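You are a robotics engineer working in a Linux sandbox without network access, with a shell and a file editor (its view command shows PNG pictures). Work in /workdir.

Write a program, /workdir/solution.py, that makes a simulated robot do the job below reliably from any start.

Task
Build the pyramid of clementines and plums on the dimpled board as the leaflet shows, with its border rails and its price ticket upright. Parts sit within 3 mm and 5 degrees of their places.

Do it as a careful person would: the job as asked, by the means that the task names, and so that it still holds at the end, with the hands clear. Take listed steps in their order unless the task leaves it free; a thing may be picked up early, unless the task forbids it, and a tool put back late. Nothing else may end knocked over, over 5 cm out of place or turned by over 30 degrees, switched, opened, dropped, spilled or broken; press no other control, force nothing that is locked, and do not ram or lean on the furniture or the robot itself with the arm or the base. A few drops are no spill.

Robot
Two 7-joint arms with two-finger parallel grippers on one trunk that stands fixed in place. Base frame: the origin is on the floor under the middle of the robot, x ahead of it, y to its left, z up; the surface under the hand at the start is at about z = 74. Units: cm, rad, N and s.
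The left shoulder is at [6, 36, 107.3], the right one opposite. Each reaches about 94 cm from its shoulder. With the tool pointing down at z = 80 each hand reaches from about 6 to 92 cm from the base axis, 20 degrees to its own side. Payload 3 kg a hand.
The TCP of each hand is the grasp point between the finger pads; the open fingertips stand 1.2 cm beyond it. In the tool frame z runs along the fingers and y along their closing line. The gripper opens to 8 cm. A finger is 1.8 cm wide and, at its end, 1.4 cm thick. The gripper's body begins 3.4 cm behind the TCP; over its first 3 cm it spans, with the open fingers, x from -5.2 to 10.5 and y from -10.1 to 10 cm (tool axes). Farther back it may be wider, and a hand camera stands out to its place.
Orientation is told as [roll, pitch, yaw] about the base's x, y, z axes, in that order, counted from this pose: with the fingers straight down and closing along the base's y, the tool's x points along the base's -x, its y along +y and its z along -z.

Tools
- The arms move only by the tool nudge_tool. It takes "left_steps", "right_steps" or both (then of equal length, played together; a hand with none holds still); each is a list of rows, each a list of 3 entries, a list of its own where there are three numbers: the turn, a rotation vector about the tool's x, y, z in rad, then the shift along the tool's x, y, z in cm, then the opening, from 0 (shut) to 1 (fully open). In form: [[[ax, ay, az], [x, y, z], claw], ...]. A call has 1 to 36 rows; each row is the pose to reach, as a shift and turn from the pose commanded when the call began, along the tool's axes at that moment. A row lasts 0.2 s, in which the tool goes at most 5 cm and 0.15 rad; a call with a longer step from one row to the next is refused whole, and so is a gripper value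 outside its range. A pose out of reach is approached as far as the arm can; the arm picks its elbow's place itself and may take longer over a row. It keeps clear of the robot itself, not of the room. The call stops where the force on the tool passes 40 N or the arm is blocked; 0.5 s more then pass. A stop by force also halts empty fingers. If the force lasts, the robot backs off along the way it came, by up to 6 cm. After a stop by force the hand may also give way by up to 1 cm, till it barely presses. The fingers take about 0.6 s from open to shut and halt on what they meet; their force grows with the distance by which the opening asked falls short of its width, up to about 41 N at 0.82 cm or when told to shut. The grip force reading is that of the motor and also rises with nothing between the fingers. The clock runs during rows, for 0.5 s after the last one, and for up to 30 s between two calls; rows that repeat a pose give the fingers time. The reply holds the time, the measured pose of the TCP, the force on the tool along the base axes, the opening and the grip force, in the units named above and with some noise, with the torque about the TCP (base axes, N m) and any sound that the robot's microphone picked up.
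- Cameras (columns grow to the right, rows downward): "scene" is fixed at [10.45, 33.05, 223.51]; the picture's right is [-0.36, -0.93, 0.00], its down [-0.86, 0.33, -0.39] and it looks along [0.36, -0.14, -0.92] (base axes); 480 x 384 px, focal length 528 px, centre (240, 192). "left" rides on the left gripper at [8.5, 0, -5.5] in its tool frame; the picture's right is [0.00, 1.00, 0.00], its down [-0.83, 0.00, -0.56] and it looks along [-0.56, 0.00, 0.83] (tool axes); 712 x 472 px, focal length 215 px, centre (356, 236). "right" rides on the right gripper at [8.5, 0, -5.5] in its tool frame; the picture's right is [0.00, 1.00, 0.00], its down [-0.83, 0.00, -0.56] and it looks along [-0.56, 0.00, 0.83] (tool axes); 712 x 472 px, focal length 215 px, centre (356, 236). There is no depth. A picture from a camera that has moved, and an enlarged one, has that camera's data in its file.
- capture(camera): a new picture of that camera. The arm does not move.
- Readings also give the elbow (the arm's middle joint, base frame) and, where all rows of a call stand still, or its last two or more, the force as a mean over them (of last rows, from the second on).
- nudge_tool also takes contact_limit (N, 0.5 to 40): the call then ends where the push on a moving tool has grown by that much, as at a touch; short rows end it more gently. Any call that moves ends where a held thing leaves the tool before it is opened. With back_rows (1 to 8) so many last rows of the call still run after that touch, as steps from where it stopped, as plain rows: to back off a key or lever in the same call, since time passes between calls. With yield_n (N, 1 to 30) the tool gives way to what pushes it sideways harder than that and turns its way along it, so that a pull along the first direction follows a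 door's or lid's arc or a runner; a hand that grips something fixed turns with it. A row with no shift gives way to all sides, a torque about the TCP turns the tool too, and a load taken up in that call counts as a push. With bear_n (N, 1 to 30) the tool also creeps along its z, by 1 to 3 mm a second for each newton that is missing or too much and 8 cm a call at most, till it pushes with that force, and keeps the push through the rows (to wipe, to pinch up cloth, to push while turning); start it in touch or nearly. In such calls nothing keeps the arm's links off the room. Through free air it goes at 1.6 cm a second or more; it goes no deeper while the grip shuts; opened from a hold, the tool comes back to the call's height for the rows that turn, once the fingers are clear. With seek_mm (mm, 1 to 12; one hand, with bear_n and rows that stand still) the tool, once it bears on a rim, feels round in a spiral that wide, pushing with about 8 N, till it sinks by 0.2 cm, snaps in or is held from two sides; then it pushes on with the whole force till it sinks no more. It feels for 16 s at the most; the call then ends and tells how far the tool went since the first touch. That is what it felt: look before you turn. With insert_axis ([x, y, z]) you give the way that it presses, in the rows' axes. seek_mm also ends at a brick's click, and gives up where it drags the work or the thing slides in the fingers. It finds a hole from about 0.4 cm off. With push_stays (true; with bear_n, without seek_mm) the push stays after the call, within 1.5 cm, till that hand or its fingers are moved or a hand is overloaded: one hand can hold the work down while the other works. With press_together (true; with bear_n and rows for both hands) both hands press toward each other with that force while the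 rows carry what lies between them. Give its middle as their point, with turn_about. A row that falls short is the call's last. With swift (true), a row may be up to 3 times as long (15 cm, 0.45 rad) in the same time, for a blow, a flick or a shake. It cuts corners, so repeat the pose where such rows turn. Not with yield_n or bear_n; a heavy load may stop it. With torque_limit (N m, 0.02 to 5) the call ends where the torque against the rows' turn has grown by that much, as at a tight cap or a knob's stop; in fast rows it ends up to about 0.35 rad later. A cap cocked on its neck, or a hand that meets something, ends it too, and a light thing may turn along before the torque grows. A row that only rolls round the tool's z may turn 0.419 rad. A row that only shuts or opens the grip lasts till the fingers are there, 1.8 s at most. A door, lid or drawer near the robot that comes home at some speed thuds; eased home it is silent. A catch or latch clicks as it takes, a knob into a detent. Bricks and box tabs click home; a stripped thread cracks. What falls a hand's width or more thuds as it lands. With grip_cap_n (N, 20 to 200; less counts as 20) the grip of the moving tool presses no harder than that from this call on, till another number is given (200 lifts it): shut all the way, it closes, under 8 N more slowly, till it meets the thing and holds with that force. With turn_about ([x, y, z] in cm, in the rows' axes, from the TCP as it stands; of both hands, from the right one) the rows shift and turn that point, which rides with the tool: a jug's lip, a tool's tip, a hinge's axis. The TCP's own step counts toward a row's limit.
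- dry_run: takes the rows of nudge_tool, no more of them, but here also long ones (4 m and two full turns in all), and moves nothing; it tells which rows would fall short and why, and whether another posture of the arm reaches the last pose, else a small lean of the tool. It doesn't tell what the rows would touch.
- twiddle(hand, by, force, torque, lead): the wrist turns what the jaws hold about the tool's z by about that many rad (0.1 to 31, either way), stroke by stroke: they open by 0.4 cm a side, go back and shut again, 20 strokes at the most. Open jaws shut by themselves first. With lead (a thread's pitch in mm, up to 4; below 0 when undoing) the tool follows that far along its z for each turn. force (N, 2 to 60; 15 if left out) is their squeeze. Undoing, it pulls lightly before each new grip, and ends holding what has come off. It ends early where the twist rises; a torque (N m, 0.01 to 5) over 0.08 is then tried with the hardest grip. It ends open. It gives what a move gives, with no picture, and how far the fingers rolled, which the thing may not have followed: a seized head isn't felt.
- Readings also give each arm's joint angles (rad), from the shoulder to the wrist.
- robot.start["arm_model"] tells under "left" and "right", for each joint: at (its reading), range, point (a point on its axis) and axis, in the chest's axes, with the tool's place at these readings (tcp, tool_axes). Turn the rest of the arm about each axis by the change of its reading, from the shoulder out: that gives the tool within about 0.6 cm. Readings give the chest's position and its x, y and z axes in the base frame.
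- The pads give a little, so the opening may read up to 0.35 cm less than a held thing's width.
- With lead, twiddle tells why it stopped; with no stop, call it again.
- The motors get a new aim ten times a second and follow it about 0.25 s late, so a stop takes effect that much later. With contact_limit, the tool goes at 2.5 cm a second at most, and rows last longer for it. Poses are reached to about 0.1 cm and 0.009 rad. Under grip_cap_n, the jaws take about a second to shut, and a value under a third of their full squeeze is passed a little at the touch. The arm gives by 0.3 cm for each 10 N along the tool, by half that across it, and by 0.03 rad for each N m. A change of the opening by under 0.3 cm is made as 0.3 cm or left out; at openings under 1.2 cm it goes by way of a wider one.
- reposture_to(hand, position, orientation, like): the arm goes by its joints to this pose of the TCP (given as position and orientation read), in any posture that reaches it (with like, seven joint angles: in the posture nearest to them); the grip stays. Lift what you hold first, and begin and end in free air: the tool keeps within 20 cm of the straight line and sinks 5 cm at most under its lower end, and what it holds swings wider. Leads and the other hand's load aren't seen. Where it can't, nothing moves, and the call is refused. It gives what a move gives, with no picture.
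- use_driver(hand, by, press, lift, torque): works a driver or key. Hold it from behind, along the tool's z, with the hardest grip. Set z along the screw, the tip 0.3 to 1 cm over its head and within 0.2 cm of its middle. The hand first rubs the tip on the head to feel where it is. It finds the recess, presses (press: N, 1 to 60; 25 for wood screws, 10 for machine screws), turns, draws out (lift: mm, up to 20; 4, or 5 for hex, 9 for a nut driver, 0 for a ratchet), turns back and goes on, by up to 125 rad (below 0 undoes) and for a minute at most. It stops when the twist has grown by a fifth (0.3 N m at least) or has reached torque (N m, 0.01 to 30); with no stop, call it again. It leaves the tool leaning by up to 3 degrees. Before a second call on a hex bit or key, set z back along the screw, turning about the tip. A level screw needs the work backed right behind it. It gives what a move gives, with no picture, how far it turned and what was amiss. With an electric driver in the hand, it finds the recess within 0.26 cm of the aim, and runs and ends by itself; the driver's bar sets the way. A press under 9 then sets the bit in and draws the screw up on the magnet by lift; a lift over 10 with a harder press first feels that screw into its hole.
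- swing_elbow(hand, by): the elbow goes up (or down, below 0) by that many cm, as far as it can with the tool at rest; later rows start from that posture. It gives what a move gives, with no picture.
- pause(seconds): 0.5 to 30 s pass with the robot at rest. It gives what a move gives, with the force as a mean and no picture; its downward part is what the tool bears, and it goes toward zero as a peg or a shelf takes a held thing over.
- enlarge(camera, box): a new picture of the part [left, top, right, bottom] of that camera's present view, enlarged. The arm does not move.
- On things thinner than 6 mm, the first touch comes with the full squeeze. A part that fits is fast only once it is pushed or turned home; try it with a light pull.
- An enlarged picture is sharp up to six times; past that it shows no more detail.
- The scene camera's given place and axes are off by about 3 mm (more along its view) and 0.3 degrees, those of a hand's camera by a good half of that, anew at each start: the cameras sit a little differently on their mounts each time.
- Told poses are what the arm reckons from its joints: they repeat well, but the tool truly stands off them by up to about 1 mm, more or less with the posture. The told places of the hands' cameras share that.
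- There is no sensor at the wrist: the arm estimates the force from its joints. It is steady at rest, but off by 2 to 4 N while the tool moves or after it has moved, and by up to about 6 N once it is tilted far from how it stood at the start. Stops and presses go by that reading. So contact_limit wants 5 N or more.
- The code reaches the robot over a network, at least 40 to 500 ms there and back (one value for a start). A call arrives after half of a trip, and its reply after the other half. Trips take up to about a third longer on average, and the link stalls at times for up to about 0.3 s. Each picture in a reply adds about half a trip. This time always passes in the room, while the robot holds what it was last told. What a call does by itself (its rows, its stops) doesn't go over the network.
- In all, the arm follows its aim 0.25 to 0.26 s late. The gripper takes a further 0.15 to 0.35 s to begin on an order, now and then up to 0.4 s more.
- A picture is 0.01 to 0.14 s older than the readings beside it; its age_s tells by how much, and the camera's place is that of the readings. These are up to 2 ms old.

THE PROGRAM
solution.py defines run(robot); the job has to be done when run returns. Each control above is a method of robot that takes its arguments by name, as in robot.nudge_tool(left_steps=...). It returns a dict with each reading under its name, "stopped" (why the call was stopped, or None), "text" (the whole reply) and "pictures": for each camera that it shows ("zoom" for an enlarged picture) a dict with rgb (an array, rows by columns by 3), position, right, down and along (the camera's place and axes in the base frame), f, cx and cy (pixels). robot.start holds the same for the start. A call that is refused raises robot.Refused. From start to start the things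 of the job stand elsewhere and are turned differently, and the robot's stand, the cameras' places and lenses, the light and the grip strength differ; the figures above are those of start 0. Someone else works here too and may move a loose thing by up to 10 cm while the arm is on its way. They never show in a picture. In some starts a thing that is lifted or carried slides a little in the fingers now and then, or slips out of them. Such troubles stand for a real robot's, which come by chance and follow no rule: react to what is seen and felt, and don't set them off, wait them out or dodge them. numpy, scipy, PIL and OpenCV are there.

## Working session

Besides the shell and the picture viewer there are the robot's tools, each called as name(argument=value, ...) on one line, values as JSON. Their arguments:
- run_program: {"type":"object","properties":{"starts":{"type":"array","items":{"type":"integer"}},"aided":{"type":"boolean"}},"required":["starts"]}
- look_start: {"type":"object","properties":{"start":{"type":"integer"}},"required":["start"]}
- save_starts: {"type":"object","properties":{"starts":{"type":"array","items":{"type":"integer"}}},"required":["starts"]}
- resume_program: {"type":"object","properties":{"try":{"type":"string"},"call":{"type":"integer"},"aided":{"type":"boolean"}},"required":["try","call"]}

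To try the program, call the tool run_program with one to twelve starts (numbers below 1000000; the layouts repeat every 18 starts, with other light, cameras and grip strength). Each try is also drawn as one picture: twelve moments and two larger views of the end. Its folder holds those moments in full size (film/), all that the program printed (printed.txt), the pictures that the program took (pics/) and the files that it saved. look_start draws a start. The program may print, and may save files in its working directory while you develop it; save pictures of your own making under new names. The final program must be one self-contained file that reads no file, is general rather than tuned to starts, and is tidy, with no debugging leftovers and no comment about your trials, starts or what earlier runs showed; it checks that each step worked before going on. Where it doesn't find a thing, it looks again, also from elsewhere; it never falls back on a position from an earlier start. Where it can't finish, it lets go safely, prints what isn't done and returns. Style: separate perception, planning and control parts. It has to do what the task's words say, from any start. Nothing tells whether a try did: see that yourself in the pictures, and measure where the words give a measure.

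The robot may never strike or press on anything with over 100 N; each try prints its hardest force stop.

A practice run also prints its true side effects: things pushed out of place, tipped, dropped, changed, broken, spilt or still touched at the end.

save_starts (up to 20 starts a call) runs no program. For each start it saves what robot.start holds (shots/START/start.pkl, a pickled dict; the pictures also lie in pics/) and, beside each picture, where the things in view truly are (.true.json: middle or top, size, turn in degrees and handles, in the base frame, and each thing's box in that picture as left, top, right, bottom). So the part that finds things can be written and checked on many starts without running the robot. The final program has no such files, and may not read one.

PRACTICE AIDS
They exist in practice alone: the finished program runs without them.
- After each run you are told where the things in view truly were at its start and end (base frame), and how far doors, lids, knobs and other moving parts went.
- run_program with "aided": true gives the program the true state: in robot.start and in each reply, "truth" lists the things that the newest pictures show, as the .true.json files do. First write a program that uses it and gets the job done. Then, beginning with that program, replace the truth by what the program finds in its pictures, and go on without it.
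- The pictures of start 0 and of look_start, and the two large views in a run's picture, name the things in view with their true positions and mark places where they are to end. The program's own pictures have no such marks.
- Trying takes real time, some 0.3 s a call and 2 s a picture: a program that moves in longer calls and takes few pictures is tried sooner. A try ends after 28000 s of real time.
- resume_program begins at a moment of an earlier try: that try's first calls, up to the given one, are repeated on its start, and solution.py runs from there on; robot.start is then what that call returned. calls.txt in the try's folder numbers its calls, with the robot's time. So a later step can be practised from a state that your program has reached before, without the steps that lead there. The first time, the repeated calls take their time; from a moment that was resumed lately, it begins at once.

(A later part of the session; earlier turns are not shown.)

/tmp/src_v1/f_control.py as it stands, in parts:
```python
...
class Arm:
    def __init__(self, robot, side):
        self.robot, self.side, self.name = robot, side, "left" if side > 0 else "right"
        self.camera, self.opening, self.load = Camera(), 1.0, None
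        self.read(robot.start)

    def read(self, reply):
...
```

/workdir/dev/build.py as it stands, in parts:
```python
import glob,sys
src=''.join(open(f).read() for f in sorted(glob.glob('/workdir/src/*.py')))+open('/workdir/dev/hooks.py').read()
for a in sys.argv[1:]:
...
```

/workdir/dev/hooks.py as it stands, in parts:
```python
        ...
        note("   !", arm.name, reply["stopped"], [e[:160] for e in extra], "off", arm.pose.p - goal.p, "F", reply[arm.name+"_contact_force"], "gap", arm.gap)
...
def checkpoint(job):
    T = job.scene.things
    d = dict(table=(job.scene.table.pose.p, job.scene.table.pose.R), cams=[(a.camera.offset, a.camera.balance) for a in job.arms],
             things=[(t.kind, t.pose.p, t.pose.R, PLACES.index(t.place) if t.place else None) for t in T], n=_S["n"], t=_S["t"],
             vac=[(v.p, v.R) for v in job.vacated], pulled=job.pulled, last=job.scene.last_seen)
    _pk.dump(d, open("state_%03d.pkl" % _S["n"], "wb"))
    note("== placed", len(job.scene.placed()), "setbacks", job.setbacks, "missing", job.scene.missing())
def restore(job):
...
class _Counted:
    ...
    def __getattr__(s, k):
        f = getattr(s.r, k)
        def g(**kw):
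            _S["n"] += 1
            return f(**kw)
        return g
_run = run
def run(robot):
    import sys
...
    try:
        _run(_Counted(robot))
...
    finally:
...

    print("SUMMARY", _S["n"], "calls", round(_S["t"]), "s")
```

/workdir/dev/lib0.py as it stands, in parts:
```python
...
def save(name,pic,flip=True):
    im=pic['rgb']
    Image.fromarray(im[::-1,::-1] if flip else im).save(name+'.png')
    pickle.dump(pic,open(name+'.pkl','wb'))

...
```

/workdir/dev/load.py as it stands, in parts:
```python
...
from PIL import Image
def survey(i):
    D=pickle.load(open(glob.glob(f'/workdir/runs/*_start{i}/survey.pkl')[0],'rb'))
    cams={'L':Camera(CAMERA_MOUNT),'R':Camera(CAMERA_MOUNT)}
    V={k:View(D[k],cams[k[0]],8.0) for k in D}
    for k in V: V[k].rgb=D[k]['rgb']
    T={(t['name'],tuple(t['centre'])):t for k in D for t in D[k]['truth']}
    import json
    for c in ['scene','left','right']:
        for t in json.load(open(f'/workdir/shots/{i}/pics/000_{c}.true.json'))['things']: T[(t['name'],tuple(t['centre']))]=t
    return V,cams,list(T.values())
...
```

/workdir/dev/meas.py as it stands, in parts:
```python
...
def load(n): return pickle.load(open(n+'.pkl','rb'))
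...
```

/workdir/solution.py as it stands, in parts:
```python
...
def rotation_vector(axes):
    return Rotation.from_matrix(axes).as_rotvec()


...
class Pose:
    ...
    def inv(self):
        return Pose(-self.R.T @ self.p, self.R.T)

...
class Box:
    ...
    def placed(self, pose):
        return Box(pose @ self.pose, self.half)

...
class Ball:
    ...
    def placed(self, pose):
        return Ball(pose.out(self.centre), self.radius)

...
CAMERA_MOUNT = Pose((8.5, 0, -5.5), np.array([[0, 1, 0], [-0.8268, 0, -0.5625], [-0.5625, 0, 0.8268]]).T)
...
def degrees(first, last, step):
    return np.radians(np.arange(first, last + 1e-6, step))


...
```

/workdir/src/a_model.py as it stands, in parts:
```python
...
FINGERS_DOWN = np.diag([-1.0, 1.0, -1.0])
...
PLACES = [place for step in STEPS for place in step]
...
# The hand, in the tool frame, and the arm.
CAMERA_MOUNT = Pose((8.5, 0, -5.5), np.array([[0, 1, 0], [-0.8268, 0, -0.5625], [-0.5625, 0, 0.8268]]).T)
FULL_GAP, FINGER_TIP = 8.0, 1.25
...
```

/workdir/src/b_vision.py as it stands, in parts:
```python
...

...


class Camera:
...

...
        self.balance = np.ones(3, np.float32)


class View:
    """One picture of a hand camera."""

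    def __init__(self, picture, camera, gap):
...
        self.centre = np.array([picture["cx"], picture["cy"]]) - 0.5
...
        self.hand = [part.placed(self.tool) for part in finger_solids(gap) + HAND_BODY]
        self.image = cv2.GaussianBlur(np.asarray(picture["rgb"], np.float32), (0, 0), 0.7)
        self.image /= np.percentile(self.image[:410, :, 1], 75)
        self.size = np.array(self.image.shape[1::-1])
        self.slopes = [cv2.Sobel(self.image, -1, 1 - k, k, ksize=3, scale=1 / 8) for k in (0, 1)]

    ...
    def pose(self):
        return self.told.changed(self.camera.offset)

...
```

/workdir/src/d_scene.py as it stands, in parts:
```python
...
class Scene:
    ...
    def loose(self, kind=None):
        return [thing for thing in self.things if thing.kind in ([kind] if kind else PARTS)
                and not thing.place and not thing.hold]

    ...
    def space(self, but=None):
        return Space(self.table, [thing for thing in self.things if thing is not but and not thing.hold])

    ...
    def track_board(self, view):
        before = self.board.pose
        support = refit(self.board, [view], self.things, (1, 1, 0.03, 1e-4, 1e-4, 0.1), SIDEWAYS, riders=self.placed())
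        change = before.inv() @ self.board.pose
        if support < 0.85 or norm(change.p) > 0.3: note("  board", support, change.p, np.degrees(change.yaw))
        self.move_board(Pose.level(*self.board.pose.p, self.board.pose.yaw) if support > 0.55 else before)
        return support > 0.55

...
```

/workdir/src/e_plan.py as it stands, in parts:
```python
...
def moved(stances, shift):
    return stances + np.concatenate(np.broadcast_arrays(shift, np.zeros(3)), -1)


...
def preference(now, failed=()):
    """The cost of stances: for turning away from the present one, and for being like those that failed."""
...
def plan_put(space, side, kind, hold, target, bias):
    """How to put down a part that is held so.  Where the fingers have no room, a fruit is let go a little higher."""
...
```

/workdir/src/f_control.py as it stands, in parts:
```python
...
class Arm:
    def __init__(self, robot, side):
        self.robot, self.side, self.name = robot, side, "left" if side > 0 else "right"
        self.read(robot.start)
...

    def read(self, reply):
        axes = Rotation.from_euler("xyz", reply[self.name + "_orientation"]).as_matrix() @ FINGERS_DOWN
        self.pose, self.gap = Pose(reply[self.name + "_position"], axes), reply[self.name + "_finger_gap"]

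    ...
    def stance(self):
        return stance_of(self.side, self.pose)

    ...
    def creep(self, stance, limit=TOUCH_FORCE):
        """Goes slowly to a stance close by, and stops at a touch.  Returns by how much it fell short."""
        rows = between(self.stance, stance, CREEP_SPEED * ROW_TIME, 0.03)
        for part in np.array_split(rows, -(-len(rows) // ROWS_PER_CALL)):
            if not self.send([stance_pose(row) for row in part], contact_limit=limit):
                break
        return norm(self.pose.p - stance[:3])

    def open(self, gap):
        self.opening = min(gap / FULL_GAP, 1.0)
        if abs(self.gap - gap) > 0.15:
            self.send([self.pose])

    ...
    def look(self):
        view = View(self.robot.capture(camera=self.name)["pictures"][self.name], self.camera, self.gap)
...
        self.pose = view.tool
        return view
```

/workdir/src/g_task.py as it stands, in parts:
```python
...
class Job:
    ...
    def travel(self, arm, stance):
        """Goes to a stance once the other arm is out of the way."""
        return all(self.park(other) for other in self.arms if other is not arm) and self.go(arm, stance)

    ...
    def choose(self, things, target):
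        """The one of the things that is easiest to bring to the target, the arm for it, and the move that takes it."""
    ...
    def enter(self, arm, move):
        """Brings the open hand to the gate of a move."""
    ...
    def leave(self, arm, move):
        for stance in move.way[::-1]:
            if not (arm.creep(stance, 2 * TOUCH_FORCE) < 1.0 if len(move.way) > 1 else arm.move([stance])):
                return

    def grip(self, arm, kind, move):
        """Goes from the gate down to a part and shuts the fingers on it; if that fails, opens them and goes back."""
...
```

run_program(starts=[2,0])

```text
start 2: the program crashed; ended at 4 s after 2 calls; force stops 0; side effects: none; picture: runs/011_start2/film.png
truly, at the start (base frame, cm): dimpled display board middle [53.3, 8.1, 76.7], turned -92.0 degrees; green border rail middle [38.8, -16.0, 75.4], turned -89.0 degrees; green border rail middle [47.6, -37.1, 75.4], turned -172.0 degrees; white border rail middle [43.1, -15.7, 75.4], turned -94.0 degrees; white border rail middle [50.7, -22.0, 75.4], turned -97.0 degrees; clementine middle [39.5, 53.1, 76.4], turned 146.0 degrees; clementine middle [79.4, 48.2, 76.4], turned 79.0 degrees; clementine middle [48.9, 36.4, 77.1], turned 96.0 degrees; clementine middle [40.0, 28.2, 76.4], turned -37.0 degrees; clementine middle [55.3, 50.1, 77.1], turned -69.0 degrees; clementine middle [55.8, 64.3, 76.4], turned 164.0 degrees; clementine middle [55.5, 36.5, 77.1], turned 58.0 degrees; clementine middle [55.7, 29.7, 77.1], turned -73.0 degrees; clementine middle [74.1, 60.8, 76.4], turned -90.0 degrees; clementine middle [62.2, 43.5, 77.1], turned -89.0 degrees; plum middle [65.3, -9.8, 77.1], turned 145.0 degrees
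truly, at the end (base frame, cm): dimpled display board middle [53.3, 8.1, 76.7], turned -92.0 degrees; green border rail middle [38.8, -16.0, 75.4], turned -89.0 degrees; green border rail middle [47.6, -37.1, 75.4], turned -172.0 degrees; white border rail middle [43.1, -15.7, 75.4], turned -94.0 degrees; white border rail middle [50.7, -22.0, 75.4], turned -97.0 degrees; clementine middle [39.5, 53.1, 76.4], turned 146.0 degrees; clementine middle [79.4, 48.2, 76.4], turned 79.0 degrees; clementine middle [48.9, 36.4, 77.1], turned 96.0 degrees; clementine middle [40.0, 28.2, 76.4], turned -37.0 degrees; clementine middle [55.3, 50.1, 77.1], turned -69.0 degrees; clementine middle [55.8, 64.3, 76.4], turned 164.0 degrees; clementine middle [55.5, 36.5, 77.1], turned 58.0 degrees; clementine middle [55.7, 29.7, 77.1], turned -73.0 degrees; clementine middle [74.1, 60.8, 76.4], turned -90.0 degrees; clementine middle [62.2, 43.5, 77.1], turned -89.0 degrees; plum middle [65.3, -9.8, 77.1], turned 145.0 degrees
Traceback (most recent call last):
  File "solution.py", line 1819, in run
    _run(_Counted(robot))
    ~~~~^^^^^^^^^^^^^^^^^
  File "solution.py", line 1762, in run
    job.survey()
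    ~~~~~~~~~~^^
  File "solution.py", line 1443, in survey
    views.append(arm.look())
                 ~~~~~~~~^^
  File "solution.py", line 1364, in look
    self.read(reply)
    ~~~~~~~~~^^^^^^^
  File "solution.py", line 1303, in read
    axes = Rotation.from_euler("xyz", reply[self.name + "_orientation"]).as_matrix() @ FINGERS_DOWN
                                      ~~~~~^^^^^^^^^^^^^^^^^^^^^^^^^^^^
KeyError: 'left_orientation'

start 0: the program crashed; ended at 2 s after 2 calls; force stops 0; side effects: none; picture: runs/011_start0/film.png
truly, at the start (base frame, cm): dimpled display board middle [62.3, 8.2, 76.7], turned -93.0 degrees; green border rail middle [51.6, -25.6, 75.4], turned -84.0 degrees; green border rail middle [57.9, -22.1, 75.4], turned -88.0 degrees; white border rail middle [62.3, -21.3, 75.4], turned -89.0 degrees; white border rail middle [66.4, -21.7, 75.4], turned -90.0 degrees; clementine middle [57.0, 46.3, 77.1], turned -161.0 degrees; clementine middle [57.0, 39.5, 77.1], turned -160.0 degrees; clementine middle [48.3, 40.0, 76.4], turned 46.0 degrees; clementine middle [48.5, 27.6, 76.4], turned -134.0 degrees; clementine middle [63.7, 46.2, 77.1], turned -71.0 degrees; clementine middle [48.9, 48.1, 76.4], turned 1.0 degrees; clementine middle [63.7, 32.6, 77.1], turned 57.0 degrees; clementine middle [63.8, 25.8, 77.1], turned -74.0 degrees; clementine middle [71.9, 56.8, 76.4], turned -7.0 degrees; clementine middle [89.5, 33.2, 76.4], turned 53.0 degrees; plum middle [85.9, -21.3, 76.4], turned -134.0 degrees
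truly, at the end (base frame, cm): dimpled display board middle [62.3, 8.2, 76.7], turned -93.0 degrees; green border rail middle [51.6, -25.6, 75.4], turned -84.0 degrees; green border rail middle [57.9, -22.1, 75.4], turned -88.0 degrees; white border rail middle [62.3, -21.3, 75.4], turned -89.0 degrees; white border rail middle [66.4, -21.7, 75.4], turned -90.0 degrees; clementine middle [57.0, 46.3, 77.1], turned -161.0 degrees; clementine middle [57.0, 39.5, 77.1], turned -160.0 degrees; clementine middle [48.3, 40.0, 76.4], turned 46.0 degrees; clementine middle [48.5, 27.6, 76.4], turned -134.0 degrees; clementine middle [63.7, 46.2, 77.1], turned -71.0 degrees; clementine middle [48.9, 48.1, 76.4], turned 1.0 degrees; clementine middle [63.7, 32.6, 77.1], turned 57.0 degrees; clementine middle [63.8, 25.8, 77.1], turned -74.0 degrees; clementine middle [71.9, 56.8, 76.4], turned -7.0 degrees; clementine middle [89.5, 33.2, 76.4], turned 53.0 degrees; plum middle [85.9, -21.3, 76.4], turned -134.0 degrees
Traceback (most recent call last):
  File "solution.py", line 1819, in run
    _run(_Counted(robot))
    ~~~~^^^^^^^^^^^^^^^^^
  File "solution.py", line 1762, in run
    job.survey()
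    ~~~~~~~~~~^^
  File "solution.py", line 1443, in survey
    views.append(arm.look())
                 ~~~~~~~~^^
  File "solution.py", line 1364, in look
    self.read(reply)
    ~~~~~~~~~^^^^^^^
  File "solution.py", line 1303, in read
    axes = Rotation.from_euler("xyz", reply[self.name + "_orientation"]).as_matrix() @ FINGERS_DOWN
                                      ~~~~~^^^^^^^^^^^^^^^^^^^^^^^^^^^^
KeyError: 'left_orientation'
```

```bash
cd /workdir && python3 - <<'EOF'
p='/workdir/src/b_vision.py'; s=open(p).read()
s=s.replace('''class Camera:
    """How far a hand camera sits off its told place, and the colour in which it sees the table top."""

    def __init__(self):
        self.offset = np.zeros(6)
''','''def told_pose(picture):
    return Pose(picture["position"], np.array([picture["right"], picture["down"], picture["along"]], float).T)


class Camera:
    """A hand camera's told place on the tool, how far it sits off that, and the colour in which it sees the table top."""

    def __init__(self, mount):
        self.mount, self.offset = mount, np.zeros(6)
''')
s=s.replace('''    def __init__(self, picture, camera, tool, gap):
        axes = np.array([picture["right"], picture["down"], picture["along"]], float).T
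        self.told = Pose(picture["position"], Rotation.from_matrix(axes).as_matrix())
        self.camera, self.f = camera, picture["f"]
''','''    def __init__(self, picture, camera, gap):
        self.told, self.camera, self.f = told_pose(picture), camera, picture["f"]
''')
s=s.replace('''        self.tool, self.hand = tool, [part.placed(tool)''','''        self.tool = self.told @ camera.mount.inv()
        self.hand = [part.placed(self.tool)''')
open(p,'w').write(s)
p='/workdir/src/f_control.py'; s=open(p).read()
s=s.replace('''        self.camera, self.opening, self.load = Camera(), 1.0, None
        self.read(robot.start)
''','''        self.read(robot.start)
        self.camera, self.opening, self.load = Camera(CAMERA_MOUNT), 1.0, None
''')
s=s.replace('''        reply = self.robot.capture(camera=self.name)
        self.read(reply)
        return View(reply["pictures"][self.name], self.camera, self.pose, self.gap)
''','''        view = View(self.robot.capture(camera=self.name)["pictures"][self.name], self.camera, self.gap)
        mounts(self, view)
        self.pose = view.tool
        return view
''')
open(p,'w').write(s)
p='/workdir/dev/load.py'; s=open(p).read()
a=s.index('_View=View'); b=s.index('def survey')
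s=s[:a]+s[b:]
s=s.replace('Camera()','Camera(CAMERA_MOUNT)')
open(p,'w').write(s)
p='/workdir/dev/hooks.py'; s=open(p).read()
a=s.index('            r = f(**kw)'); b=s.index('        return g')
s=s[:a]+'            return f(**kw)\n'+s[b:]
s=s.replace('''def checkpoint(job):''','''_M = {1: [], -1: []}
def mounts(arm, view):
    m = CAMERA_MOUNT.inv() @ arm.pose.inv() @ view.told
    _M[arm.side].append([*(arm.pose.inv() @ view.told).p, *np.degrees(rotation_vector(m.R))])
def checkpoint(job):''')
s=s.replace('''    _run(_Counted(robot))
''','''    import sys
    out = sys.stdout; sys.stdout = open("log.txt", "w", buffering=1)
    try:
        _run(_Counted(robot))
        for k in _M:
            if _M[k]: print("mount", np.median(_M[k], 0), np.std(_M[k], 0))
    finally:
        sys.stdout.close(); sys.stdout = out
        L = open("log.txt").read().split("\\n")
        print("\\n".join([l[:150] for l in L if any(w in l for w in ("lost", " ! ", "no route"))][:6] + [l[:200] for l in L if l.startswith(("Not", "The"))]))
''')
open(p,'w').write(s)
EOF
tail -n 22 dev/hooks.py; python3 dev/build.py; python3 -c "
exec(open('/workdir/solution.py').read()); print('ok')"
```

```text
class _Counted:
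    def __init__(s, r): s.r = r; s.start = r.start; s.Refused = r.Refused
    def __getattr__(s, k):
        f = getattr(s.r, k)
        def g(**kw):
            _S["n"] += 1
            return f(**kw)
        return g
_run = run
def run(robot):
    import sys
    out = sys.stdout; sys.stdout = open("log.txt", "w", buffering=1)
    try:
        _run(_Counted(robot))
        for k in _M:
            if _M[k]: print("mount", np.median(_M[k], 0), np.std(_M[k], 0))
    finally:
        sys.stdout.close(); sys.stdout = out
        L = open("log.txt").read().split("\n")
        print("\n".join([l[:150] for l in L if any(w in l for w in ("lost", " ! ", "no route"))][:6] + [l[:200] for l in L if l.startswith(("Not", "The"))]))

    print("SUMMARY", _S["n"], "calls", round(_S["t"]), "s")
ok
```

run_program(starts=[2])

```text
start 2: the program ran to its end; ended at 907 s after 425 calls; force stops 0; side effects: none; picture: runs/012_start2/film.png
truly, at the start (base frame, cm): dimpled display board middle [53.3, 8.1, 76.7], turned -92.0 degrees; green border rail middle [38.8, -16.0, 75.4], turned -89.0 degrees; green border rail middle [47.6, -37.1, 75.4], turned -172.0 degrees; white border rail middle [43.1, -15.7, 75.4], turned -94.0 degrees; white border rail middle [50.7, -22.0, 75.4], turned -97.0 degrees; clementine middle [39.5, 53.1, 76.4], turned 146.0 degrees; clementine middle [79.4, 48.2, 76.4], turned 79.0 degrees; clementine middle [48.9, 36.4, 77.1], turned 96.0 degrees; clementine middle [40.0, 28.2, 76.4], turned -37.0 degrees; clementine middle [55.3, 50.1, 77.1], turned -69.0 degrees; clementine middle [55.8, 64.3, 76.4], turned 164.0 degrees; clementine middle [55.5, 36.5, 77.1], turned 58.0 degrees; clementine middle [55.7, 29.7, 77.1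], turned -73.0 degrees; clementine middle [74.1, 60.8, 76.4], turned -90.0 degrees; clementine middle [62.2, 43.5, 77.1], turned -89.0 degrees; plum middle [65.3, -9.8, 77.1], turned 145.0 degrees
truly, at the end (base frame, cm): dimpled display board middle [49.0, 5.2, 76.7], turned -85.0 degrees; green border rail middle [59.6, 6.2, 77.6], turned -85.0 degrees; green border rail middle [40.9, 4.4, 77.6], turned -85.0 degrees; white border rail middle [51.2, -4.0, 77.6], turned -175.0 degrees; white border rail middle [49.4, 14.6, 77.6], turned -175.0 degrees; clementine middle [50.3, 5.3, 78.3], turned 152.0 degrees; clementine middle [50.2, 5.4, 84.3], turned 87.0 degrees; clementine middle [44.7, 4.8, 78.3], turned -32.0 degrees; clementine middle [44.1, 10.4, 78.3], turned -64.0 degrees; clementine middle [55.9, 5.8, 78.3], turned 124.0 degrees; clementine middle [50.8, -0.3, 78.3], turned -97.0 degrees; clementine middle [56.4, 0.2, 78.3], turned -83.0 degrees; clementine middle [45.3, -0.8, 78.3], turned -113.0 degrees; plum middle [47.8, 2.3, 81.3], turned 149.0 degrees; plum middle [47.2, 7.9, 81.2], turned -98.0 degrees; plum middle [52.7, 8.3, 81.3], turned 32.0 degrees
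[354 713]    ! left stopped in row 4 (left hand): the force on the tool changed by as much as was asked; the commanded pose now lies on the row's line
[393 810] lost white rail [51.31 -4.06 76.17]
[395 813] lost plum [52.84  8.34 81.37]
[398 825] lost clementine [55.25 11.27 78.32]
Not finished: no white rail was found.  Still to be placed: white rail, ticket.
SUMMARY 425 calls 907 s
```

```bash
cd /workdir && cut -c1-190 runs/012_start2/log.txt | awk 'NR<=45' ; echo ...; cut -c1-230 runs/012_start2/log.txt | tail -n 75
```

```text
[15 32] calibrated [-0.04 -0.03  0.11] [ 0.06 -0.02  0.01] [54.51  7.92 74.  ]
[23 54] calibrated [-0.22 -0.14  0.08] [-0.    0.03  0.06] [54.68  8.05 74.  ]
[23 54] found [('clementine', [62.1, 43.4, 77.4]), ('clementine', [55.9, 64.3, 76.0]), ('clementine', [55.5, 36.4, 77.2])]
[23 54] survey [59.82 10.98 74.  ] [69.24 11.07 74.  ] [54.68  8.05 74.  ] -91.69 missing 0
[23 54] == placed 0 setbacks 0 missing 0
[23 54]  take green rail [ 49.5  -36.94  76.8 ] yaw 8 lean [-0. -0.] gap 3.2 hold [1.8 0.  2.8] cost 1.59
[27 69]   loose green rail 0.99 True [ 0.03 -0.01 -0.  ]
[29 73]   gripped 1.94 [-0.08  0.07  0.  ]
[30 74]  put [ 0.  -9.4  2.2] [45.34 10.13 79.  ] yaw 88 lean [ 0. -0.] gap 2.7 hold [1.8 0.  2.8] cost 0.82
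[33 82]   held 1.0 [-0.   -0.01 -0.03] [ 0.    0.2  -0.02]
[36 86]   held 1.0 [-0.    0.    0.05] [0.   0.18 0.09]
[36 86]   seated 0.08 0.45
[39 88]   sits green rail 1.0 1 0.02 0.34
[39 88] == placed 1 setbacks 0 missing 0
[39 88] pull [-3.5  0.  -0. ]
[47 110]   gripped 1.94 [-0.11 -0.02  0.07]
[51 115] == placed 1 setbacks 1 missing 0
[51 115]  take green rail [ 38.89 -14.3   76.8 ] yaw 91 lean [-0.  0.] gap 2.7 hold [1.8 0.  2.8] cost 2.75
[54 127]   loose green rail 1.0 True [-0.02  0.11 -0.  ]
[57 132]   gripped 1.94 [-0.07  0.   -0.06]
[58 134]  put [0.  9.4 2.2] [60.42  9.21 79.05] yaw 87 lean [0. 0.] gap 2.7 hold [1.8 0.  2.8] cost 0.01
[61 140]   held 1.0 [-0.   -0.01 -0.  ] [ 0.    0.02 -0.02]
[64 144]   held 1.0 [ 0.   -0.    0.05] [0.   0.17 0.07]
[64 144]   seated 0.05 0.08
[67 147]   sits green rail 1.0 1 0.05 0.29
[67 147] == placed 2 setbacks 0 missing 0
[67 147]  take white rail [ 43.31 -14.01  76.45] yaw 86 lean [0. 0.] gap 4.0 hold [1.8  0.   2.45] cost 0.49
[71 154]   loose white rail 0.97 True [ 0.07  0.09 -0.  ]
[73 159]   gripped 1.94 [-0.12  0.01  0.09]
[74 160]  put [9.4 0.  2.2] [52.63 -1.63 78.67] yaw -2 lean [0. 0.] gap 2.7 hold [1.8  0.   2.45] cost 0.39
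[77 166]   held 0.97 [ 0.   -0.02 -0.06] [ 0.   -0.21  0.14]
[77 166]  put [9.4 0.  2.2] [52.59 -1.54 78.71] yaw -2 lean [-0.  0.] gap 2.7 hold [ 1.8  -0.02  2.51] cost 0.00
[79 167]   held 0.98 [-0.  0. -0.] [-0.    0.03  0.01]
[82 171]   held 1.0 [-0.   -0.    0.02] [ 0.   -0.21  0.02]
[82 171]   seated 0.08 0.32
[85 174]   sits white rail 0.99 1 0.22 1.0
[85 174] == placed 3 setbacks 0 missing 0
[85 174]  take white rail [ 50.89 -20.27  76.45] yaw 83 lean [ 0. -0.] gap 4.0 hold [1.8  0.   2.45] cost 0.48
[88 180]   loose white rail 0.98 True [ 0.09  0.05 -0.  ]
[90 184]   gripped 1.94 [-0.1  -0.01 -0.01]
[91 186]  put [-9.4  0.   2.2] [53.28 17.21 78.63] yaw -2 lean [0. 0.] gap 2.7 hold [1.8  0.   2.45] cost 0.38
[94 193]   held 0.97 [ 0.   -0.02  0.02] [ 0.   -0.22  0.16]
[97 196]   held 1.0 [ 0. -0.  0.] [ 0.   -0.01  0.08]
[97 196]   seated 0.09 0.09
[100 199]   sits white rail 1.0 1 0.12 0.14
...
[298 605]  put [-2.8  2.8  7.4] [54.11 10.56 82.57] yaw -47 lean [0. 0.] gap 5.7 hold [0.  0.  0.5] cost 1.05
[302 615]   board 0.82 [0.   0.06 0.01] 0.01
[307 621]   board 0.83 [-0.01 -0.04  0.01] 0.02
[307 621] == placed 17 setbacks 0 missing 0
[307 621]  take clementine [79.18 48.08 77.15] yaw 0 lean [15. -0.] gap 7.9 hold [-0.02  0.05  0.51] cost 1.91
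[316 647]   gripped 4.67 [-0.    0.02  0.02]
[319 653]  put [ 0.    0.   10.45] [51.21  7.89 85.05] yaw -2 lean [0. 0.] gap 5.7 hold [-0.02  0.    0.51] cost 0.33
[323 662]   board 0.84 [ 0.13 -0.16 -0.02] -0.36
[328 668]   board 0.84 [-0.01 -0.01  0.01] 0.05
[328 668] == placed 18 setbacks 0 missing 0
[328 668]  take ticket [70.8  44.23 79.3 ] yaw -84 lean [-0. -0.] gap 2.3 hold [0.  0.  4.9] cost 1.34
[333 679]   loose ticket 0.77 True [-0.09 -0.02 -0.  ]
[335 683]   gripped 0.34 [0.06 0.06 0.01]
[336 684]  put [  0.  -12.8   2.2] [38.26  8.36 81.07] yaw -92 lean [0. 0.] gap 1.4 hold [0.  0.  4.9] cost 0.80
[340 694]   held 0.82 [-0.58 -0.    0.29] [0.03 1.5  0.04]
[340 694]  put [  0.  -12.8   2.2] [38.27  7.93 80.77] yaw -92 lean [-0. -1.] gap 1.4 hold [ 0.58 -0.    4.61] cost 1.24
[342 695]   board 0.81 [-0.03  0.01  0.01] 0.17
[342 695]   held 0.87 [-0.46 -0.01  0.18] [-0.11  0.27  0.06]
[342 695]  put [  0.  -12.8   2.2] [38.27  7.48 80.61] yaw -92 lean [ 0. -2.] gap 1.4 hold [ 1.03 -0.01  4.42] cost 1.94
[344 697]   board 0.78 [ 0.03  0.03 -0.02] 0.01
[344 697]   held 0.89 [ 0.13 -0.    0.02] [-0.07  1.6  -0.04]
[344 697]  put [  0.  -12.8   2.2] [38.3   7.69 80.59] yaw -92 lean [ 0. -3.] gap 1.4 hold [ 0.91 -0.02  4.41] cost 1.41
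[346 698]   board 0.76 [-0.03 -0.03 -0.  ] 0.01
[346 698]   held 0.9 [-0.36 -0.01  0.07] [-0.1  -1.22  0.04]
[346 698]  put [  0.  -12.8   2.2] [38.26  7.27 80.5 ] yaw -92 lean [ 0. -2.] gap 1.4 hold [ 1.26 -0.03  4.32] cost 2.64
[348 699]   board 0.8 [0.03 0.03 0.01] -0.04
[348 699]   held 0.88 [ 0.3  -0.   -0.05] [-0.07  1.29 -0.05]
[348 699]  put [  0.  -12.8   2.2] [38.3   7.65 80.58] yaw -92 lean [ 0. -3.] gap 1.4 hold [ 0.96 -0.03  4.38] cost 1.30
[350 701]   board 0.75 [-0.01 -0.03 -0.01] -0.01
[350 701]   held 0.86 [-0.1  -0.01 -0.02] [-0.06 -1.49  0.02]
[354 713]    ! left stopped in row 4 (left hand): the force on the tool changed by as much as was asked; the commanded pose now lies on the row's line, as far along as the tool got ["stopped in row 4 (left hand): the force on the 
[362 734]   sits white rail 0.96 1 0.27 0.58
[362 734] == placed 18 setbacks 1 missing 0
[362 734]  take ticket [70.67 44.18 80.78] yaw 95 lean [-0. -0.] gap 2.3 hold [0.  0.  4.9] cost 1.41
[366 748]   loose ticket 0.67 True [ 0.1  -1.21  0.  ]
[369 753]   gripped 0.3 [ 0.01 -0.05  0.  ]
[370 754]  put [  0.  -12.8   2.2] [38.4   6.97 81.09] yaw -92 lean [0. 0.] gap 1.4 hold [1.5 0.  4.9] cost 1.17
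[375 768]   board 0.8 [ 0.13 -0.14 -0.03] -0.04
[375 768]   held 0.79 [-0.34  0.01  0.26] [-0.06 -1.25  1.21]
[375 768]  put [  0.  -12.8   2.2] [38.18  6.41 80.76] yaw -93 lean [0. 1.] gap 1.4 hold [1.84 0.01 4.64] cost 1.06
[377 770]   board 0.82 [ 0.77 -0.14  0.02] 2.22
[377 770]   held 0.74 [-0.28 -0.04 -0.37] [ -0.06 -10.93   0.73]
[377 770]  put [  0.  -12.8   2.2] [38.06  3.96 80.64] yaw -92 lean [ 0. 12.] gap 1.4 hold [ 2.12 -0.04  5.01] cost 1.45
[379 772]   board 0.8 [ 1.01 -0.37 -0.06] 2.84
[379 772]   held 0.73 [ 0.57 -0.08  0.  ] [ 0.   -2.98  0.7 ]
[379 772]  put [  0.  -12.8   2.2] [37.88  2.66 80.44] yaw -89 lean [-0. 15.] gap 1.4 hold [ 1.56 -0.1   4.89] cost 3.81
[381 775]   board 0.8 [ 0.83 -0.37 -0.02] 2.73
[381 775]   held 0.68 [ 0.32 -0.03  0.02] [ 0.   -1.53 -0.14]
[393 810]   board 0.85 [-0.12  0.17  0.01] 0.32
[393 810]   sits white rail 0.97 1 0.32 0.45
[393 810] lost white rail [51.31 -4.06 76.17]
[393 810] == placed 17 setbacks 2 missing 1
[395 813] lost plum [52.84  8.34 81.37]
[395 813]   sits green rail 0.68 1 0.26 0.31
[395 813]   sits white rail 1.0 1 0.06 0.48
[395 813] found []
[398 825]   board 0.83 [ 0.1  -0.14  0.  ] -0.35
[398 825] lost clementine [55.25 11.27 78.32]
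[398 825]   sits clementine 0.74 0.69 0.06 0.0
[398 825]   sits green rail 0.72 1 0.23 0.1
[398 825]   sits white rail 1.0 1 0.05 0.47
[398 825] found []
[401 837] found []
[404 848]   board 0.78 [-0.05  0.05  0.01] 0.11
[404 848] found []
[407 859] found []
[409 864] found []
[412 871] found [('clementine', [55.5, 11.1, 78.1]), ('plum', [52.8, 8.1, 81.2])]
[415 880] found []
[418 889] found []
[420 894] found []
[422 898] found []
Not finished: no white rail was found.  Still to be placed: white rail, ticket.
mount [ 8.48 -0.05 -5.47 -0.01 -0.   -0.04] [0.05 0.03 0.02 0.05 0.04 0.04]
mount [ 8.42 -0.05 -5.46  0.01 -0.01 -0.04] [0.07 0.05 0.02 0.06 0.05 0.05]
```

View /workdir/runs/012_start2/film.png

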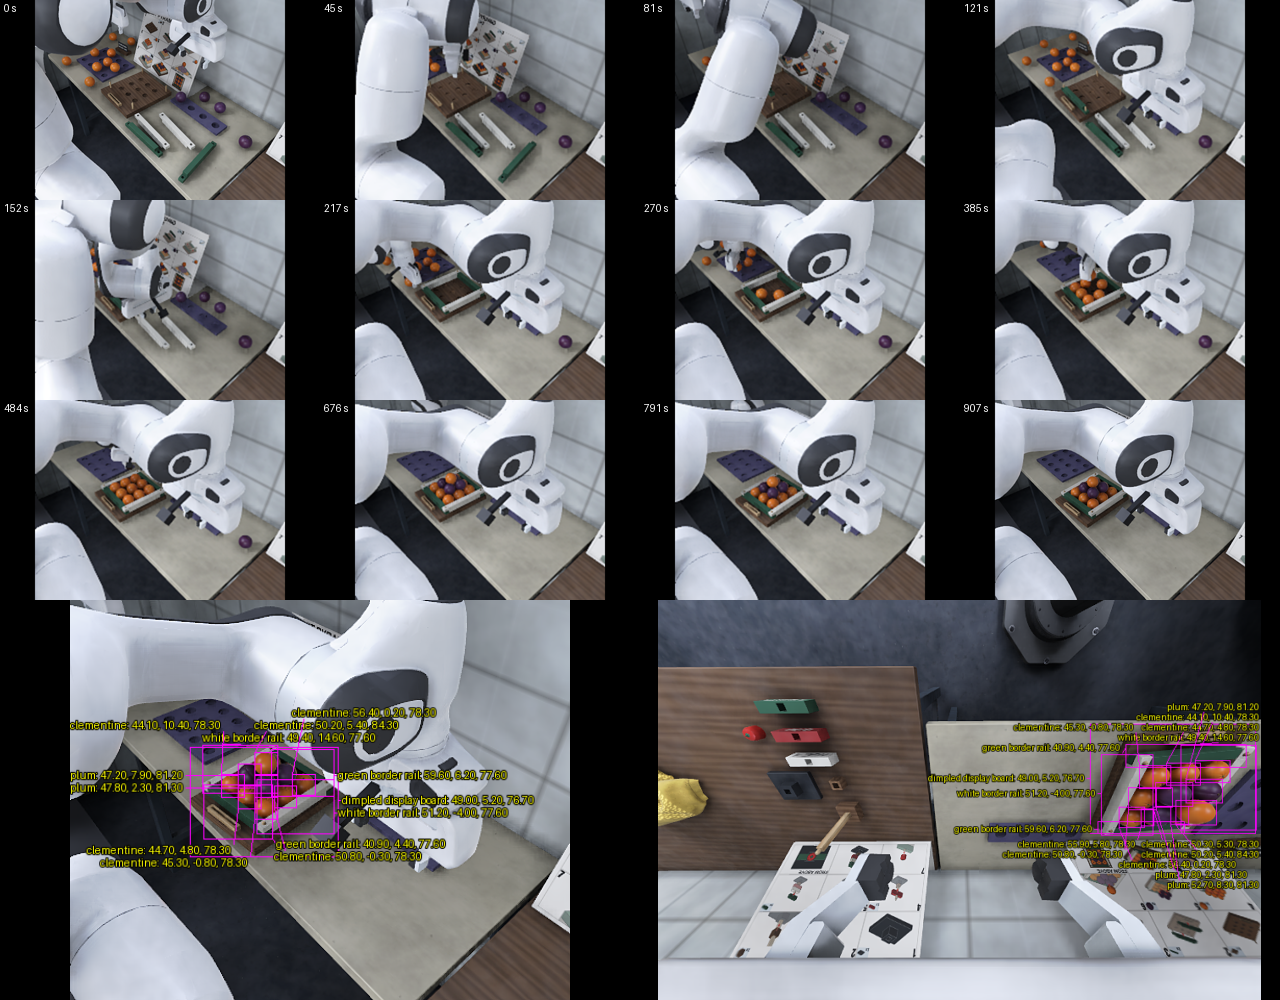

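```bash
cd /workdir && python3 - <<'EOF'
import sys; sys.path.insert(0,'dev')
from load import *
np.set_printoptions(precision=3)
for i in (2,0,1,3):
    d=pickle.load(open(f'shots/{i}/start.pkl','rb'))
    for n in ('left','right'):
        P=Pose(d[n+'_position'],Rotation.from_euler('xyz',d[n+'_orientation']).as_matrix()@FINGERS_DOWN)
        m=P.inv()@told_pose(d['pictures'][n]); print(i,n,m.p,np.degrees(rotation_vector((CAMERA_MOUNT.inv()@m).R)),d[n+'_position'],d[n+'_orientation'])
EOF
cat > dev/cap.py <<'EOF'
import glob,os
def captures(run):
    calls=[int(l.split()[0]) for l in open(run+'/calls.txt') if 'capture' in l]
    pics=sorted((f[:-4] for f in glob.glob(run+'/pics/*.png') if not os.path.basename(f).startswith('000')),key=lambda f:int(os.path.basename(f).split('_')[0]))
    return dict(zip(calls[-len(pics):],pics))
EOF
python3 - <<'EOF'
import sys; sys.path.insert(0,'/workdir/dev')
from cap import *
C=captures('/workdir/runs/012_start2'); print({k:os.path.basename(v) for k,v in C.items() if k>330})
from PIL import Image
ims=[Image.open(C[k]+'.png').rotate(180) for k in (333,340,350,366)]
o=Image.new('RGB',(1424,944))
for k,im in enumerate(ims): o.paste(im,(712*(k%2),472*(k//2)))
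o.save('/workdir/view/a.png')
EOF
```

```text
2 left [ 8.53 -0.08 -5.45] [-0.016 -0.013 -0.099] [58.19, 29.18, 98.64] [0.0, 0.0, 0.0]
2 right [ 8.4   -0.053 -5.46 ] [-0.029 -0.05  -0.091] [55.87, -22.65, 107.23] [0.0, 0.0, 0.002]
0 left [ 8.57  -0.029 -5.49 ] [0.021 0.002 0.09 ] [48.99, 30.46, 108.91] [0.0, 0.0, -0.001]
0 right [ 8.45 -0.11 -5.46] [-0.005  0.049  0.008] [55.76, -18.68, 107.55] [0.0, 0.0, 0.0]
1 left [ 8.43   0.044 -5.47 ] [ 0.084  0.073 -0.068] [42.34, 31.3, 105.03] [0.002, 0.0, -0.002]
1 right [ 8.581  0.109 -5.453] [-0.016  0.126  0.023] [63.03, -13.37, 98.65] [-0.002, 0.002, 0.0]
3 left [ 8.54 -0.02 -5.46] [0.033 0.003 0.041] [48.76, 27.72, 108.96] [0.0, 0.0, 0.0]
3 right [ 8.44 -0.09 -5.49] [0.029 0.029 0.006] [61.09, -21.87, 102.19] [0.0, 0.0, 0.0]
{333: '379_left', 340: '386_left', 342: '388_left', 344: '390_left', 346: '392_left', 348: '394_left', 350: '396_left', 359: '406_left', 362: '409_right', 366: '413_left', 375: '423_left', 377: '425_left', 379: '427_left', 381: '429_left', 390: '439_left', 393: '442_right', 395: '444_right', 398: '447_left', 401: '451_right', 404: '454_left', 407: '457_right', 409: '459_right', 412: '462_left', 415: '465_right', 418: '469_left', 420: '471_left', 422: '473_left'}
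```

View /workdir/view/a.png

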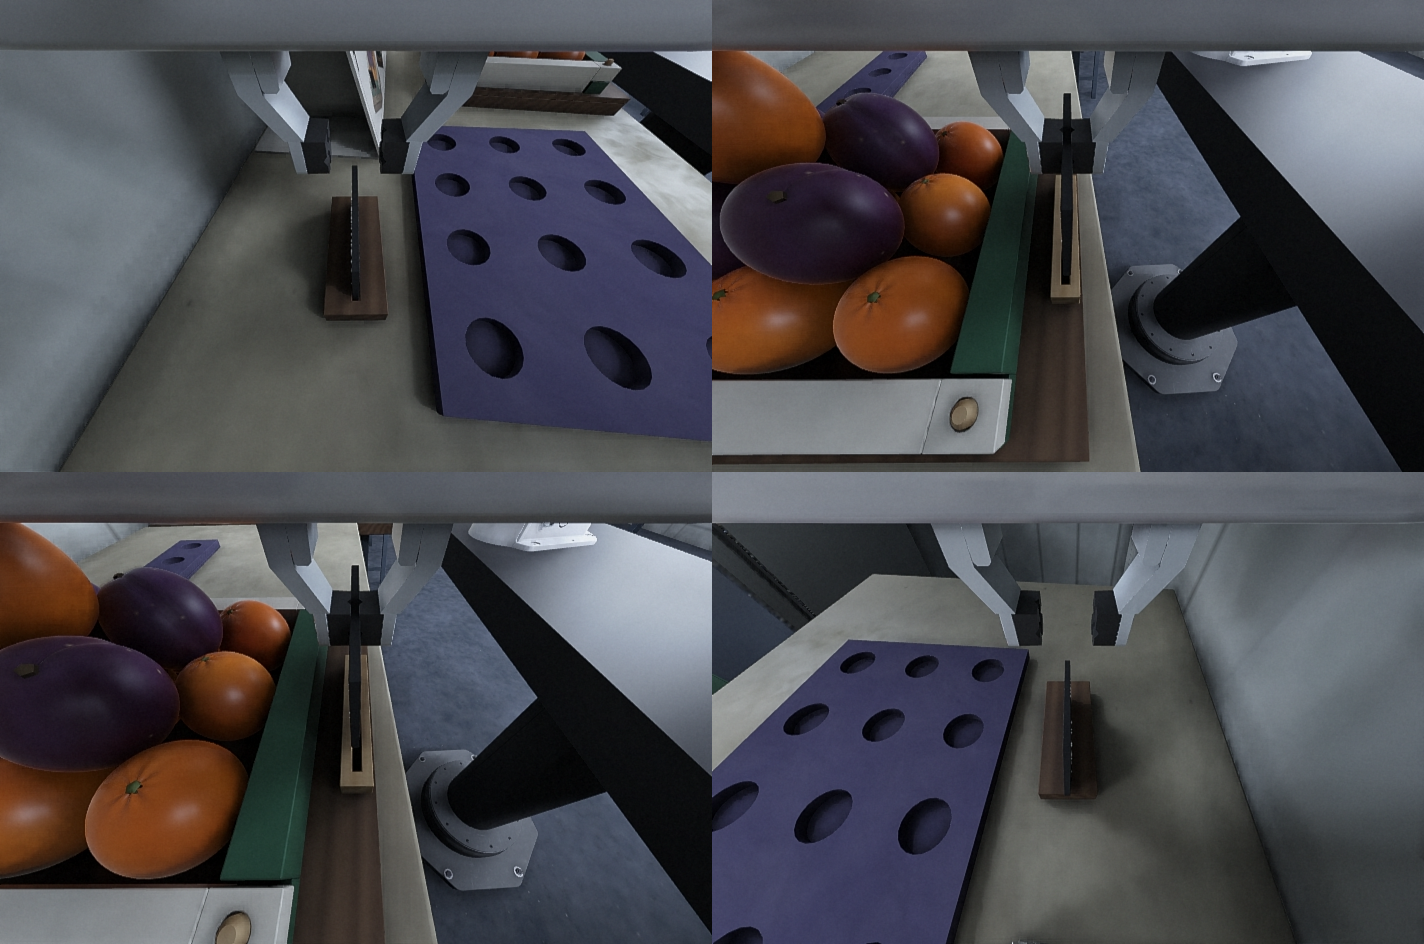

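```bash
cd /workdir && ls -l --time-style=full-iso runs/012_start2 | awk '{print $7,$9}' | sed -n '2,9p' | tr '\n' ';'; python3 - <<'EOF'
p='/workdir/src/b_vision.py'; s=open(p).read()
s=s.replace('''    """A hand camera's told place on the tool, how far it sits off that, and the colour in which it sees the table top."""

    def __init__(self, mount):
        self.mount, self.offset = mount, np.zeros(6)
''','''    """How far a hand camera sits off its told place, and the colour in which it sees the table top."""

    def __init__(self):
        self.offset = np.zeros(6)
''')
s=s.replace('def __init__(self, picture, camera, gap):','def __init__(self, picture, camera, tool, gap):')
s=s.replace('''        self.tool = self.told @ camera.mount.inv()
        self.hand = [part.placed(self.tool)''','''        self.tool, self.hand = tool, [part.placed(tool)''')
open(p,'w').write(s)
p='/workdir/src/f_control.py'; s=open(p).read()
s=s.replace('Camera(CAMERA_MOUNT)','Camera()')
s=s.replace('''        view = View(self.robot.capture(camera=self.name)["pictures"][self.name], self.camera, self.gap)
        mounts(self, view)
        self.pose = view.tool
        return view
''','''        picture = self.robot.capture(camera=self.name)["pictures"][self.name]
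        return View(picture, self.camera, self.pose, self.gap)
''')
open(p,'w').write(s)
p='/workdir/dev/load.py'; s=open(p).read()
s=s.replace('Camera(CAMERA_MOUNT)','Camera()')
s=s.replace("from PIL import Image","""from PIL import Image
_View=View
def View(d,cam,gap): return _View(d,cam,told_pose(d)@CAMERA_MOUNT.inv(),gap)""")
open(p,'w').write(s)
p='/workdir/src/a_model.py'; s=open(p).read()
s=s.replace('CAMERA_MOUNT = Pose((8.5, 0, -5.5)','CAMERA_MOUNT = Pose((8.5, 0, -5.47)')
open(p,'w').write(s)
EOF
cat > dev/x1.py <<'EOF'
def run(robot):
    job = Job(robot); restore(job); sc = job.scene
    D = {}
    def snap(name, arm, box=(296, 130, 416, 400)):
        r = robot.capture(camera=arm.name); D[name] = dict(r["pictures"][arm.name], tool=(arm.pose.p, arm.pose.R), gap=arm.gap)
        z = robot.enlarge(camera=arm.name, box=list(box)); D[name + "z"] = z["pictures"]["zoom"]
        T = [t for t in z.get("truth", []) + r.get("truth", []) if "ticket" in t["name"] or "board" in t["name"]]
        D[name]["truth"] = T
        print(name, arm.pose.p, [{k: v for k, v in t.items() if k != "box"} for t in T[:2]], {k: np.shape(v) if k == "rgb" else v for k, v in D[name + "z"].items() if k in ("rgb", "f", "cx", "cy")})
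        _pk.dump(D, open("x1.pkl", "wb"))
        return View(r["pictures"][arm.name], arm.camera, arm.pose, arm.gap)
    place = PLACES[-1]; target = sc.board.pose @ place.pose
    thing, arm, move = job.choose(sc.loose("ticket"), target)
    job.enter(arm, move); snap("gate", arm)
    job.grip(arm, "ticket", move); snap("grip", arm)
    arm.load, thing.hold = thing, move.hold
    job.leave(arm, move); snap("lift", arm)
    put = plan_put(sc.space(), arm.side, "ticket", thing.hold, target, preference(arm.stance))
    aside = -0.52 * target.R[:, 1]
    job.travel(arm, moved(put.gate, aside)); v = snap("aside", arm); thing.pose = arm.pose @ thing.hold; sc.track_board(v)
    put = plan_put(sc.space(), arm.side, "ticket", thing.hold, sc.board.pose @ place.pose, preference(arm.stance))
    arm.move([moved(put.gate, -0.7 * Z)]); snap("above", arm)
    print("short", arm.creep(moved(put.stance, -0.6 * Z)), arm.pose.p - put.stance[:3]); snap("down", arm)
    arm.open(1.4); arm.move([moved(arm.stance, 4 * Z)]); snap("left", arm)
    D["board"] = (sc.board.pose.p, sc.board.pose.R); _pk.dump(D, open("x1.pkl", "wb"))
    arm.move([moved(arm.stance, np.array([0, 0, 10.]))]); arm.move([np.array([*(arm.pose.p + [-4, 0, -6]), 0, 0, 0])]); snap("face", arm, (200, 60, 512, 300))
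EOF
python3 dev/build.py runs/012_start2/state_328.pkl dev/x1.py
```

```text
00:00:00.000000000 calls.txt;13:06:29.346341172 film;00:00:00.000000000 film.png;13:06:15.866641283 log.txt;13:06:11.243489086 pics;13:06:15.866641283 printed.txt;12:55:24.568838219 solution.py;12:55:59.063477331 state_023.pkl;
```

resume_program(try="012_start2", call=328, aided=true)

```text
start 2: the program ran to its end; ended at 711 s after 33 calls; force stops 0; side effects: none; picture: runs/013_start2/film.png
truly, at the start (base frame, cm): dimpled display board middle [53.3, 8.1, 76.7], turned -92.0 degrees; green border rail middle [38.8, -16.0, 75.4], turned -89.0 degrees; green border rail middle [47.6, -37.1, 75.4], turned -172.0 degrees; white border rail middle [43.1, -15.7, 75.4], turned -94.0 degrees; white border rail middle [50.7, -22.0, 75.4], turned -97.0 degrees; clementine middle [39.5, 53.1, 76.4], turned 146.0 degrees; clementine middle [79.4, 48.2, 76.4], turned 79.0 degrees; clementine middle [48.9, 36.4, 77.1], turned 96.0 degrees; clementine middle [40.0, 28.2, 76.4], turned -37.0 degrees; clementine middle [55.3, 50.1, 77.1], turned -69.0 degrees; clementine middle [55.8, 64.3, 76.4], turned 164.0 degrees; clementine middle [55.5, 36.5, 77.1], turned 58.0 degrees; clementine middle [55.7, 29.7, 77.1], turned -73.0 degrees; clementine middle [74.1, 60.8, 76.4], turned -90.0 degrees; clementine middle [62.2, 43.5, 77.1], turned -89.0 degrees; plum middle [65.3, -9.8, 77.1], turned 145.0 degrees
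truly, at the end (base frame, cm): dimpled display board middle [49.8, 8.0, 76.7], turned -93.0 degrees; green border rail middle [60.5, 7.4, 77.6], turned -93.0 degrees; green border rail middle [41.7, 8.3, 77.6], turned -93.0 degrees; white border rail middle [50.8, -1.5, 77.6], turned 177.0 degrees; white border rail middle [51.6, 17.3, 77.6], turned 177.0 degrees; clementine middle [51.2, 7.9, 78.3], turned 144.0 degrees; clementine middle [51.1, 8.0, 84.3], turned 79.0 degrees; clementine middle [45.5, 8.2, 78.3], turned -40.0 degrees; clementine middle [45.8, 13.8, 78.3], turned -72.0 degrees; clementine middle [57.0, 13.3, 78.3], turned 149.0 degrees; clementine middle [56.8, 7.7, 78.3], turned 116.0 degrees; clementine middle [50.9, 2.3, 78.3], turned -105.0 degrees; clementine middle [56.5, 2.0, 78.3], turned -92.0 degrees; clementine middle [45.4, 2.6, 78.3], turned -121.0 degrees; plum middle [48.3, 5.3, 81.3], turned 141.0 degrees; plum middle [48.5, 10.9, 81.2], turned -106.0 degrees
': [22.4, 25.0, 5.5], 'yaw': -93.0, 'tilt': 0, 'foot_top_z': [74.0, 79.5]}] {'f': 375.1, 'cx': 356.0, 'cy': 185.3, 'rgb': (472, 712, 3)}
aside [37.75  8.3  83.32] [{'name': 'dimpled display board', 'centre': [49.8, 8.0, 76.7], 'size': [22.4, 25.0, 5.5], 'yaw': -93.0, 'tilt': 0, 'foot_top_z': [74.0, 79.5]}, {'name': 'dimpled display board', 'centre': [49.8, 8.0, 76.7], 'size': [22.4, 25.0, 5.5], 'yaw': -93.0, 'tilt': 0, 'foot_top_z': [74.0, 79.5]}] {'f': 375.1, 'cx': 356.0, 'cy': 185.3, 'rgb': (472, 712, 3)}
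[328 694]   board 0.76 [ 0.04  0.02 -0.04] -0.18
above [38.26  8.42 82.52] [{'name': 'dimpled display board', 'centre': [49.8, 8.0, 76.7], 'size': [22.4, 25.0, 5.5], 'yaw': -93.0, 'tilt': 0, 'foot_top_z': [74.0, 79.5]}, {'name': 'dimpled display board', 'centre': [49.8, 8.0, 76.7], 'size': [22.4, 25.0, 5.5], 'yaw': -93.0, 'tilt': 0, 'foot_top_z': [74.0, 79.5]}] {'f': 375.1, 'cx': 356.0, 'cy': 185.3, 'rgb': (472, 712, 3)}
[328 698]    ! left stopped in row 5 (left hand): the force on the tool changed by as much as was asked; the commanded pose now lies on the row's line, as far along as the tool got ["stopped in row 5 (left hand): the force on the tool changed by as much as was asked; the commanded pose now lies on the row's line, as far along as the tool got"] off [0.03 0.02 0.65] F [-0.4, 0.5, 3.5] gap 0.34
short 0.6557770595281095 [0.04 0.02 0.05]
down [38.32  8.37 81.09] [{'name': 'dimpled display board', 'centre': [49.8, 8.0, 76.7], 'size': [22.4, 25.0, 5.5], 'yaw': -93.0, 'tilt': 0, 'foot_top_z': [74.0, 79.5]}, {'name': 'dimpled display board', 'centre': [49.8, 8.0, 76.7], 'size': [22.4, 25.0, 5.5], 'yaw': -93.0, 'tilt': 0, 'foot_top_z': [74.0, 79.5]}] {'f': 375.1, 'cx': 356.0, 'cy': 185.3, 'rgb': (472, 712, 3)}
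left [38.29  8.41 85.1 ] [{'name': 'dimpled display board', 'centre': [49.8, 8.0, 76.7], 'size': [22.4, 25.0, 5.5], 'yaw': -93.0, 'tilt': 0, 'foot_top_z': [74.0, 79.5]}, {'name': 'dimpled display board', 'centre': [49.8, 8.0, 76.7], 'size': [22.4, 25.0, 5.5], 'yaw': -93.0, 'tilt': 0, 'foot_top_z': [74.0, 79.5]}] {'f': 375.1, 'cx': 356.0, 'cy': 185.3, 'rgb': (472, 712, 3)}
face [34.32  8.36 89.11] [{'name': 'dimpled display board', 'centre': [49.8, 8.0, 76.7], 'size': [22.4, 25.0, 5.5], 'yaw': -93.0, 'tilt': 0, 'foot_top_z': [74.0, 79.5]}, {'name': 'dimpled display board', 'centre': [49.8, 8.0, 76.7], 'size': [22.4, 25.0, 5.5], 'yaw': -93.0, 'tilt': 0, 'foot_top_z': [74.0, 79.5]}] {'f': 422.0, 'cx': 356.0, 'cy': 346.1, 'rgb': (472, 712, 3)}
```

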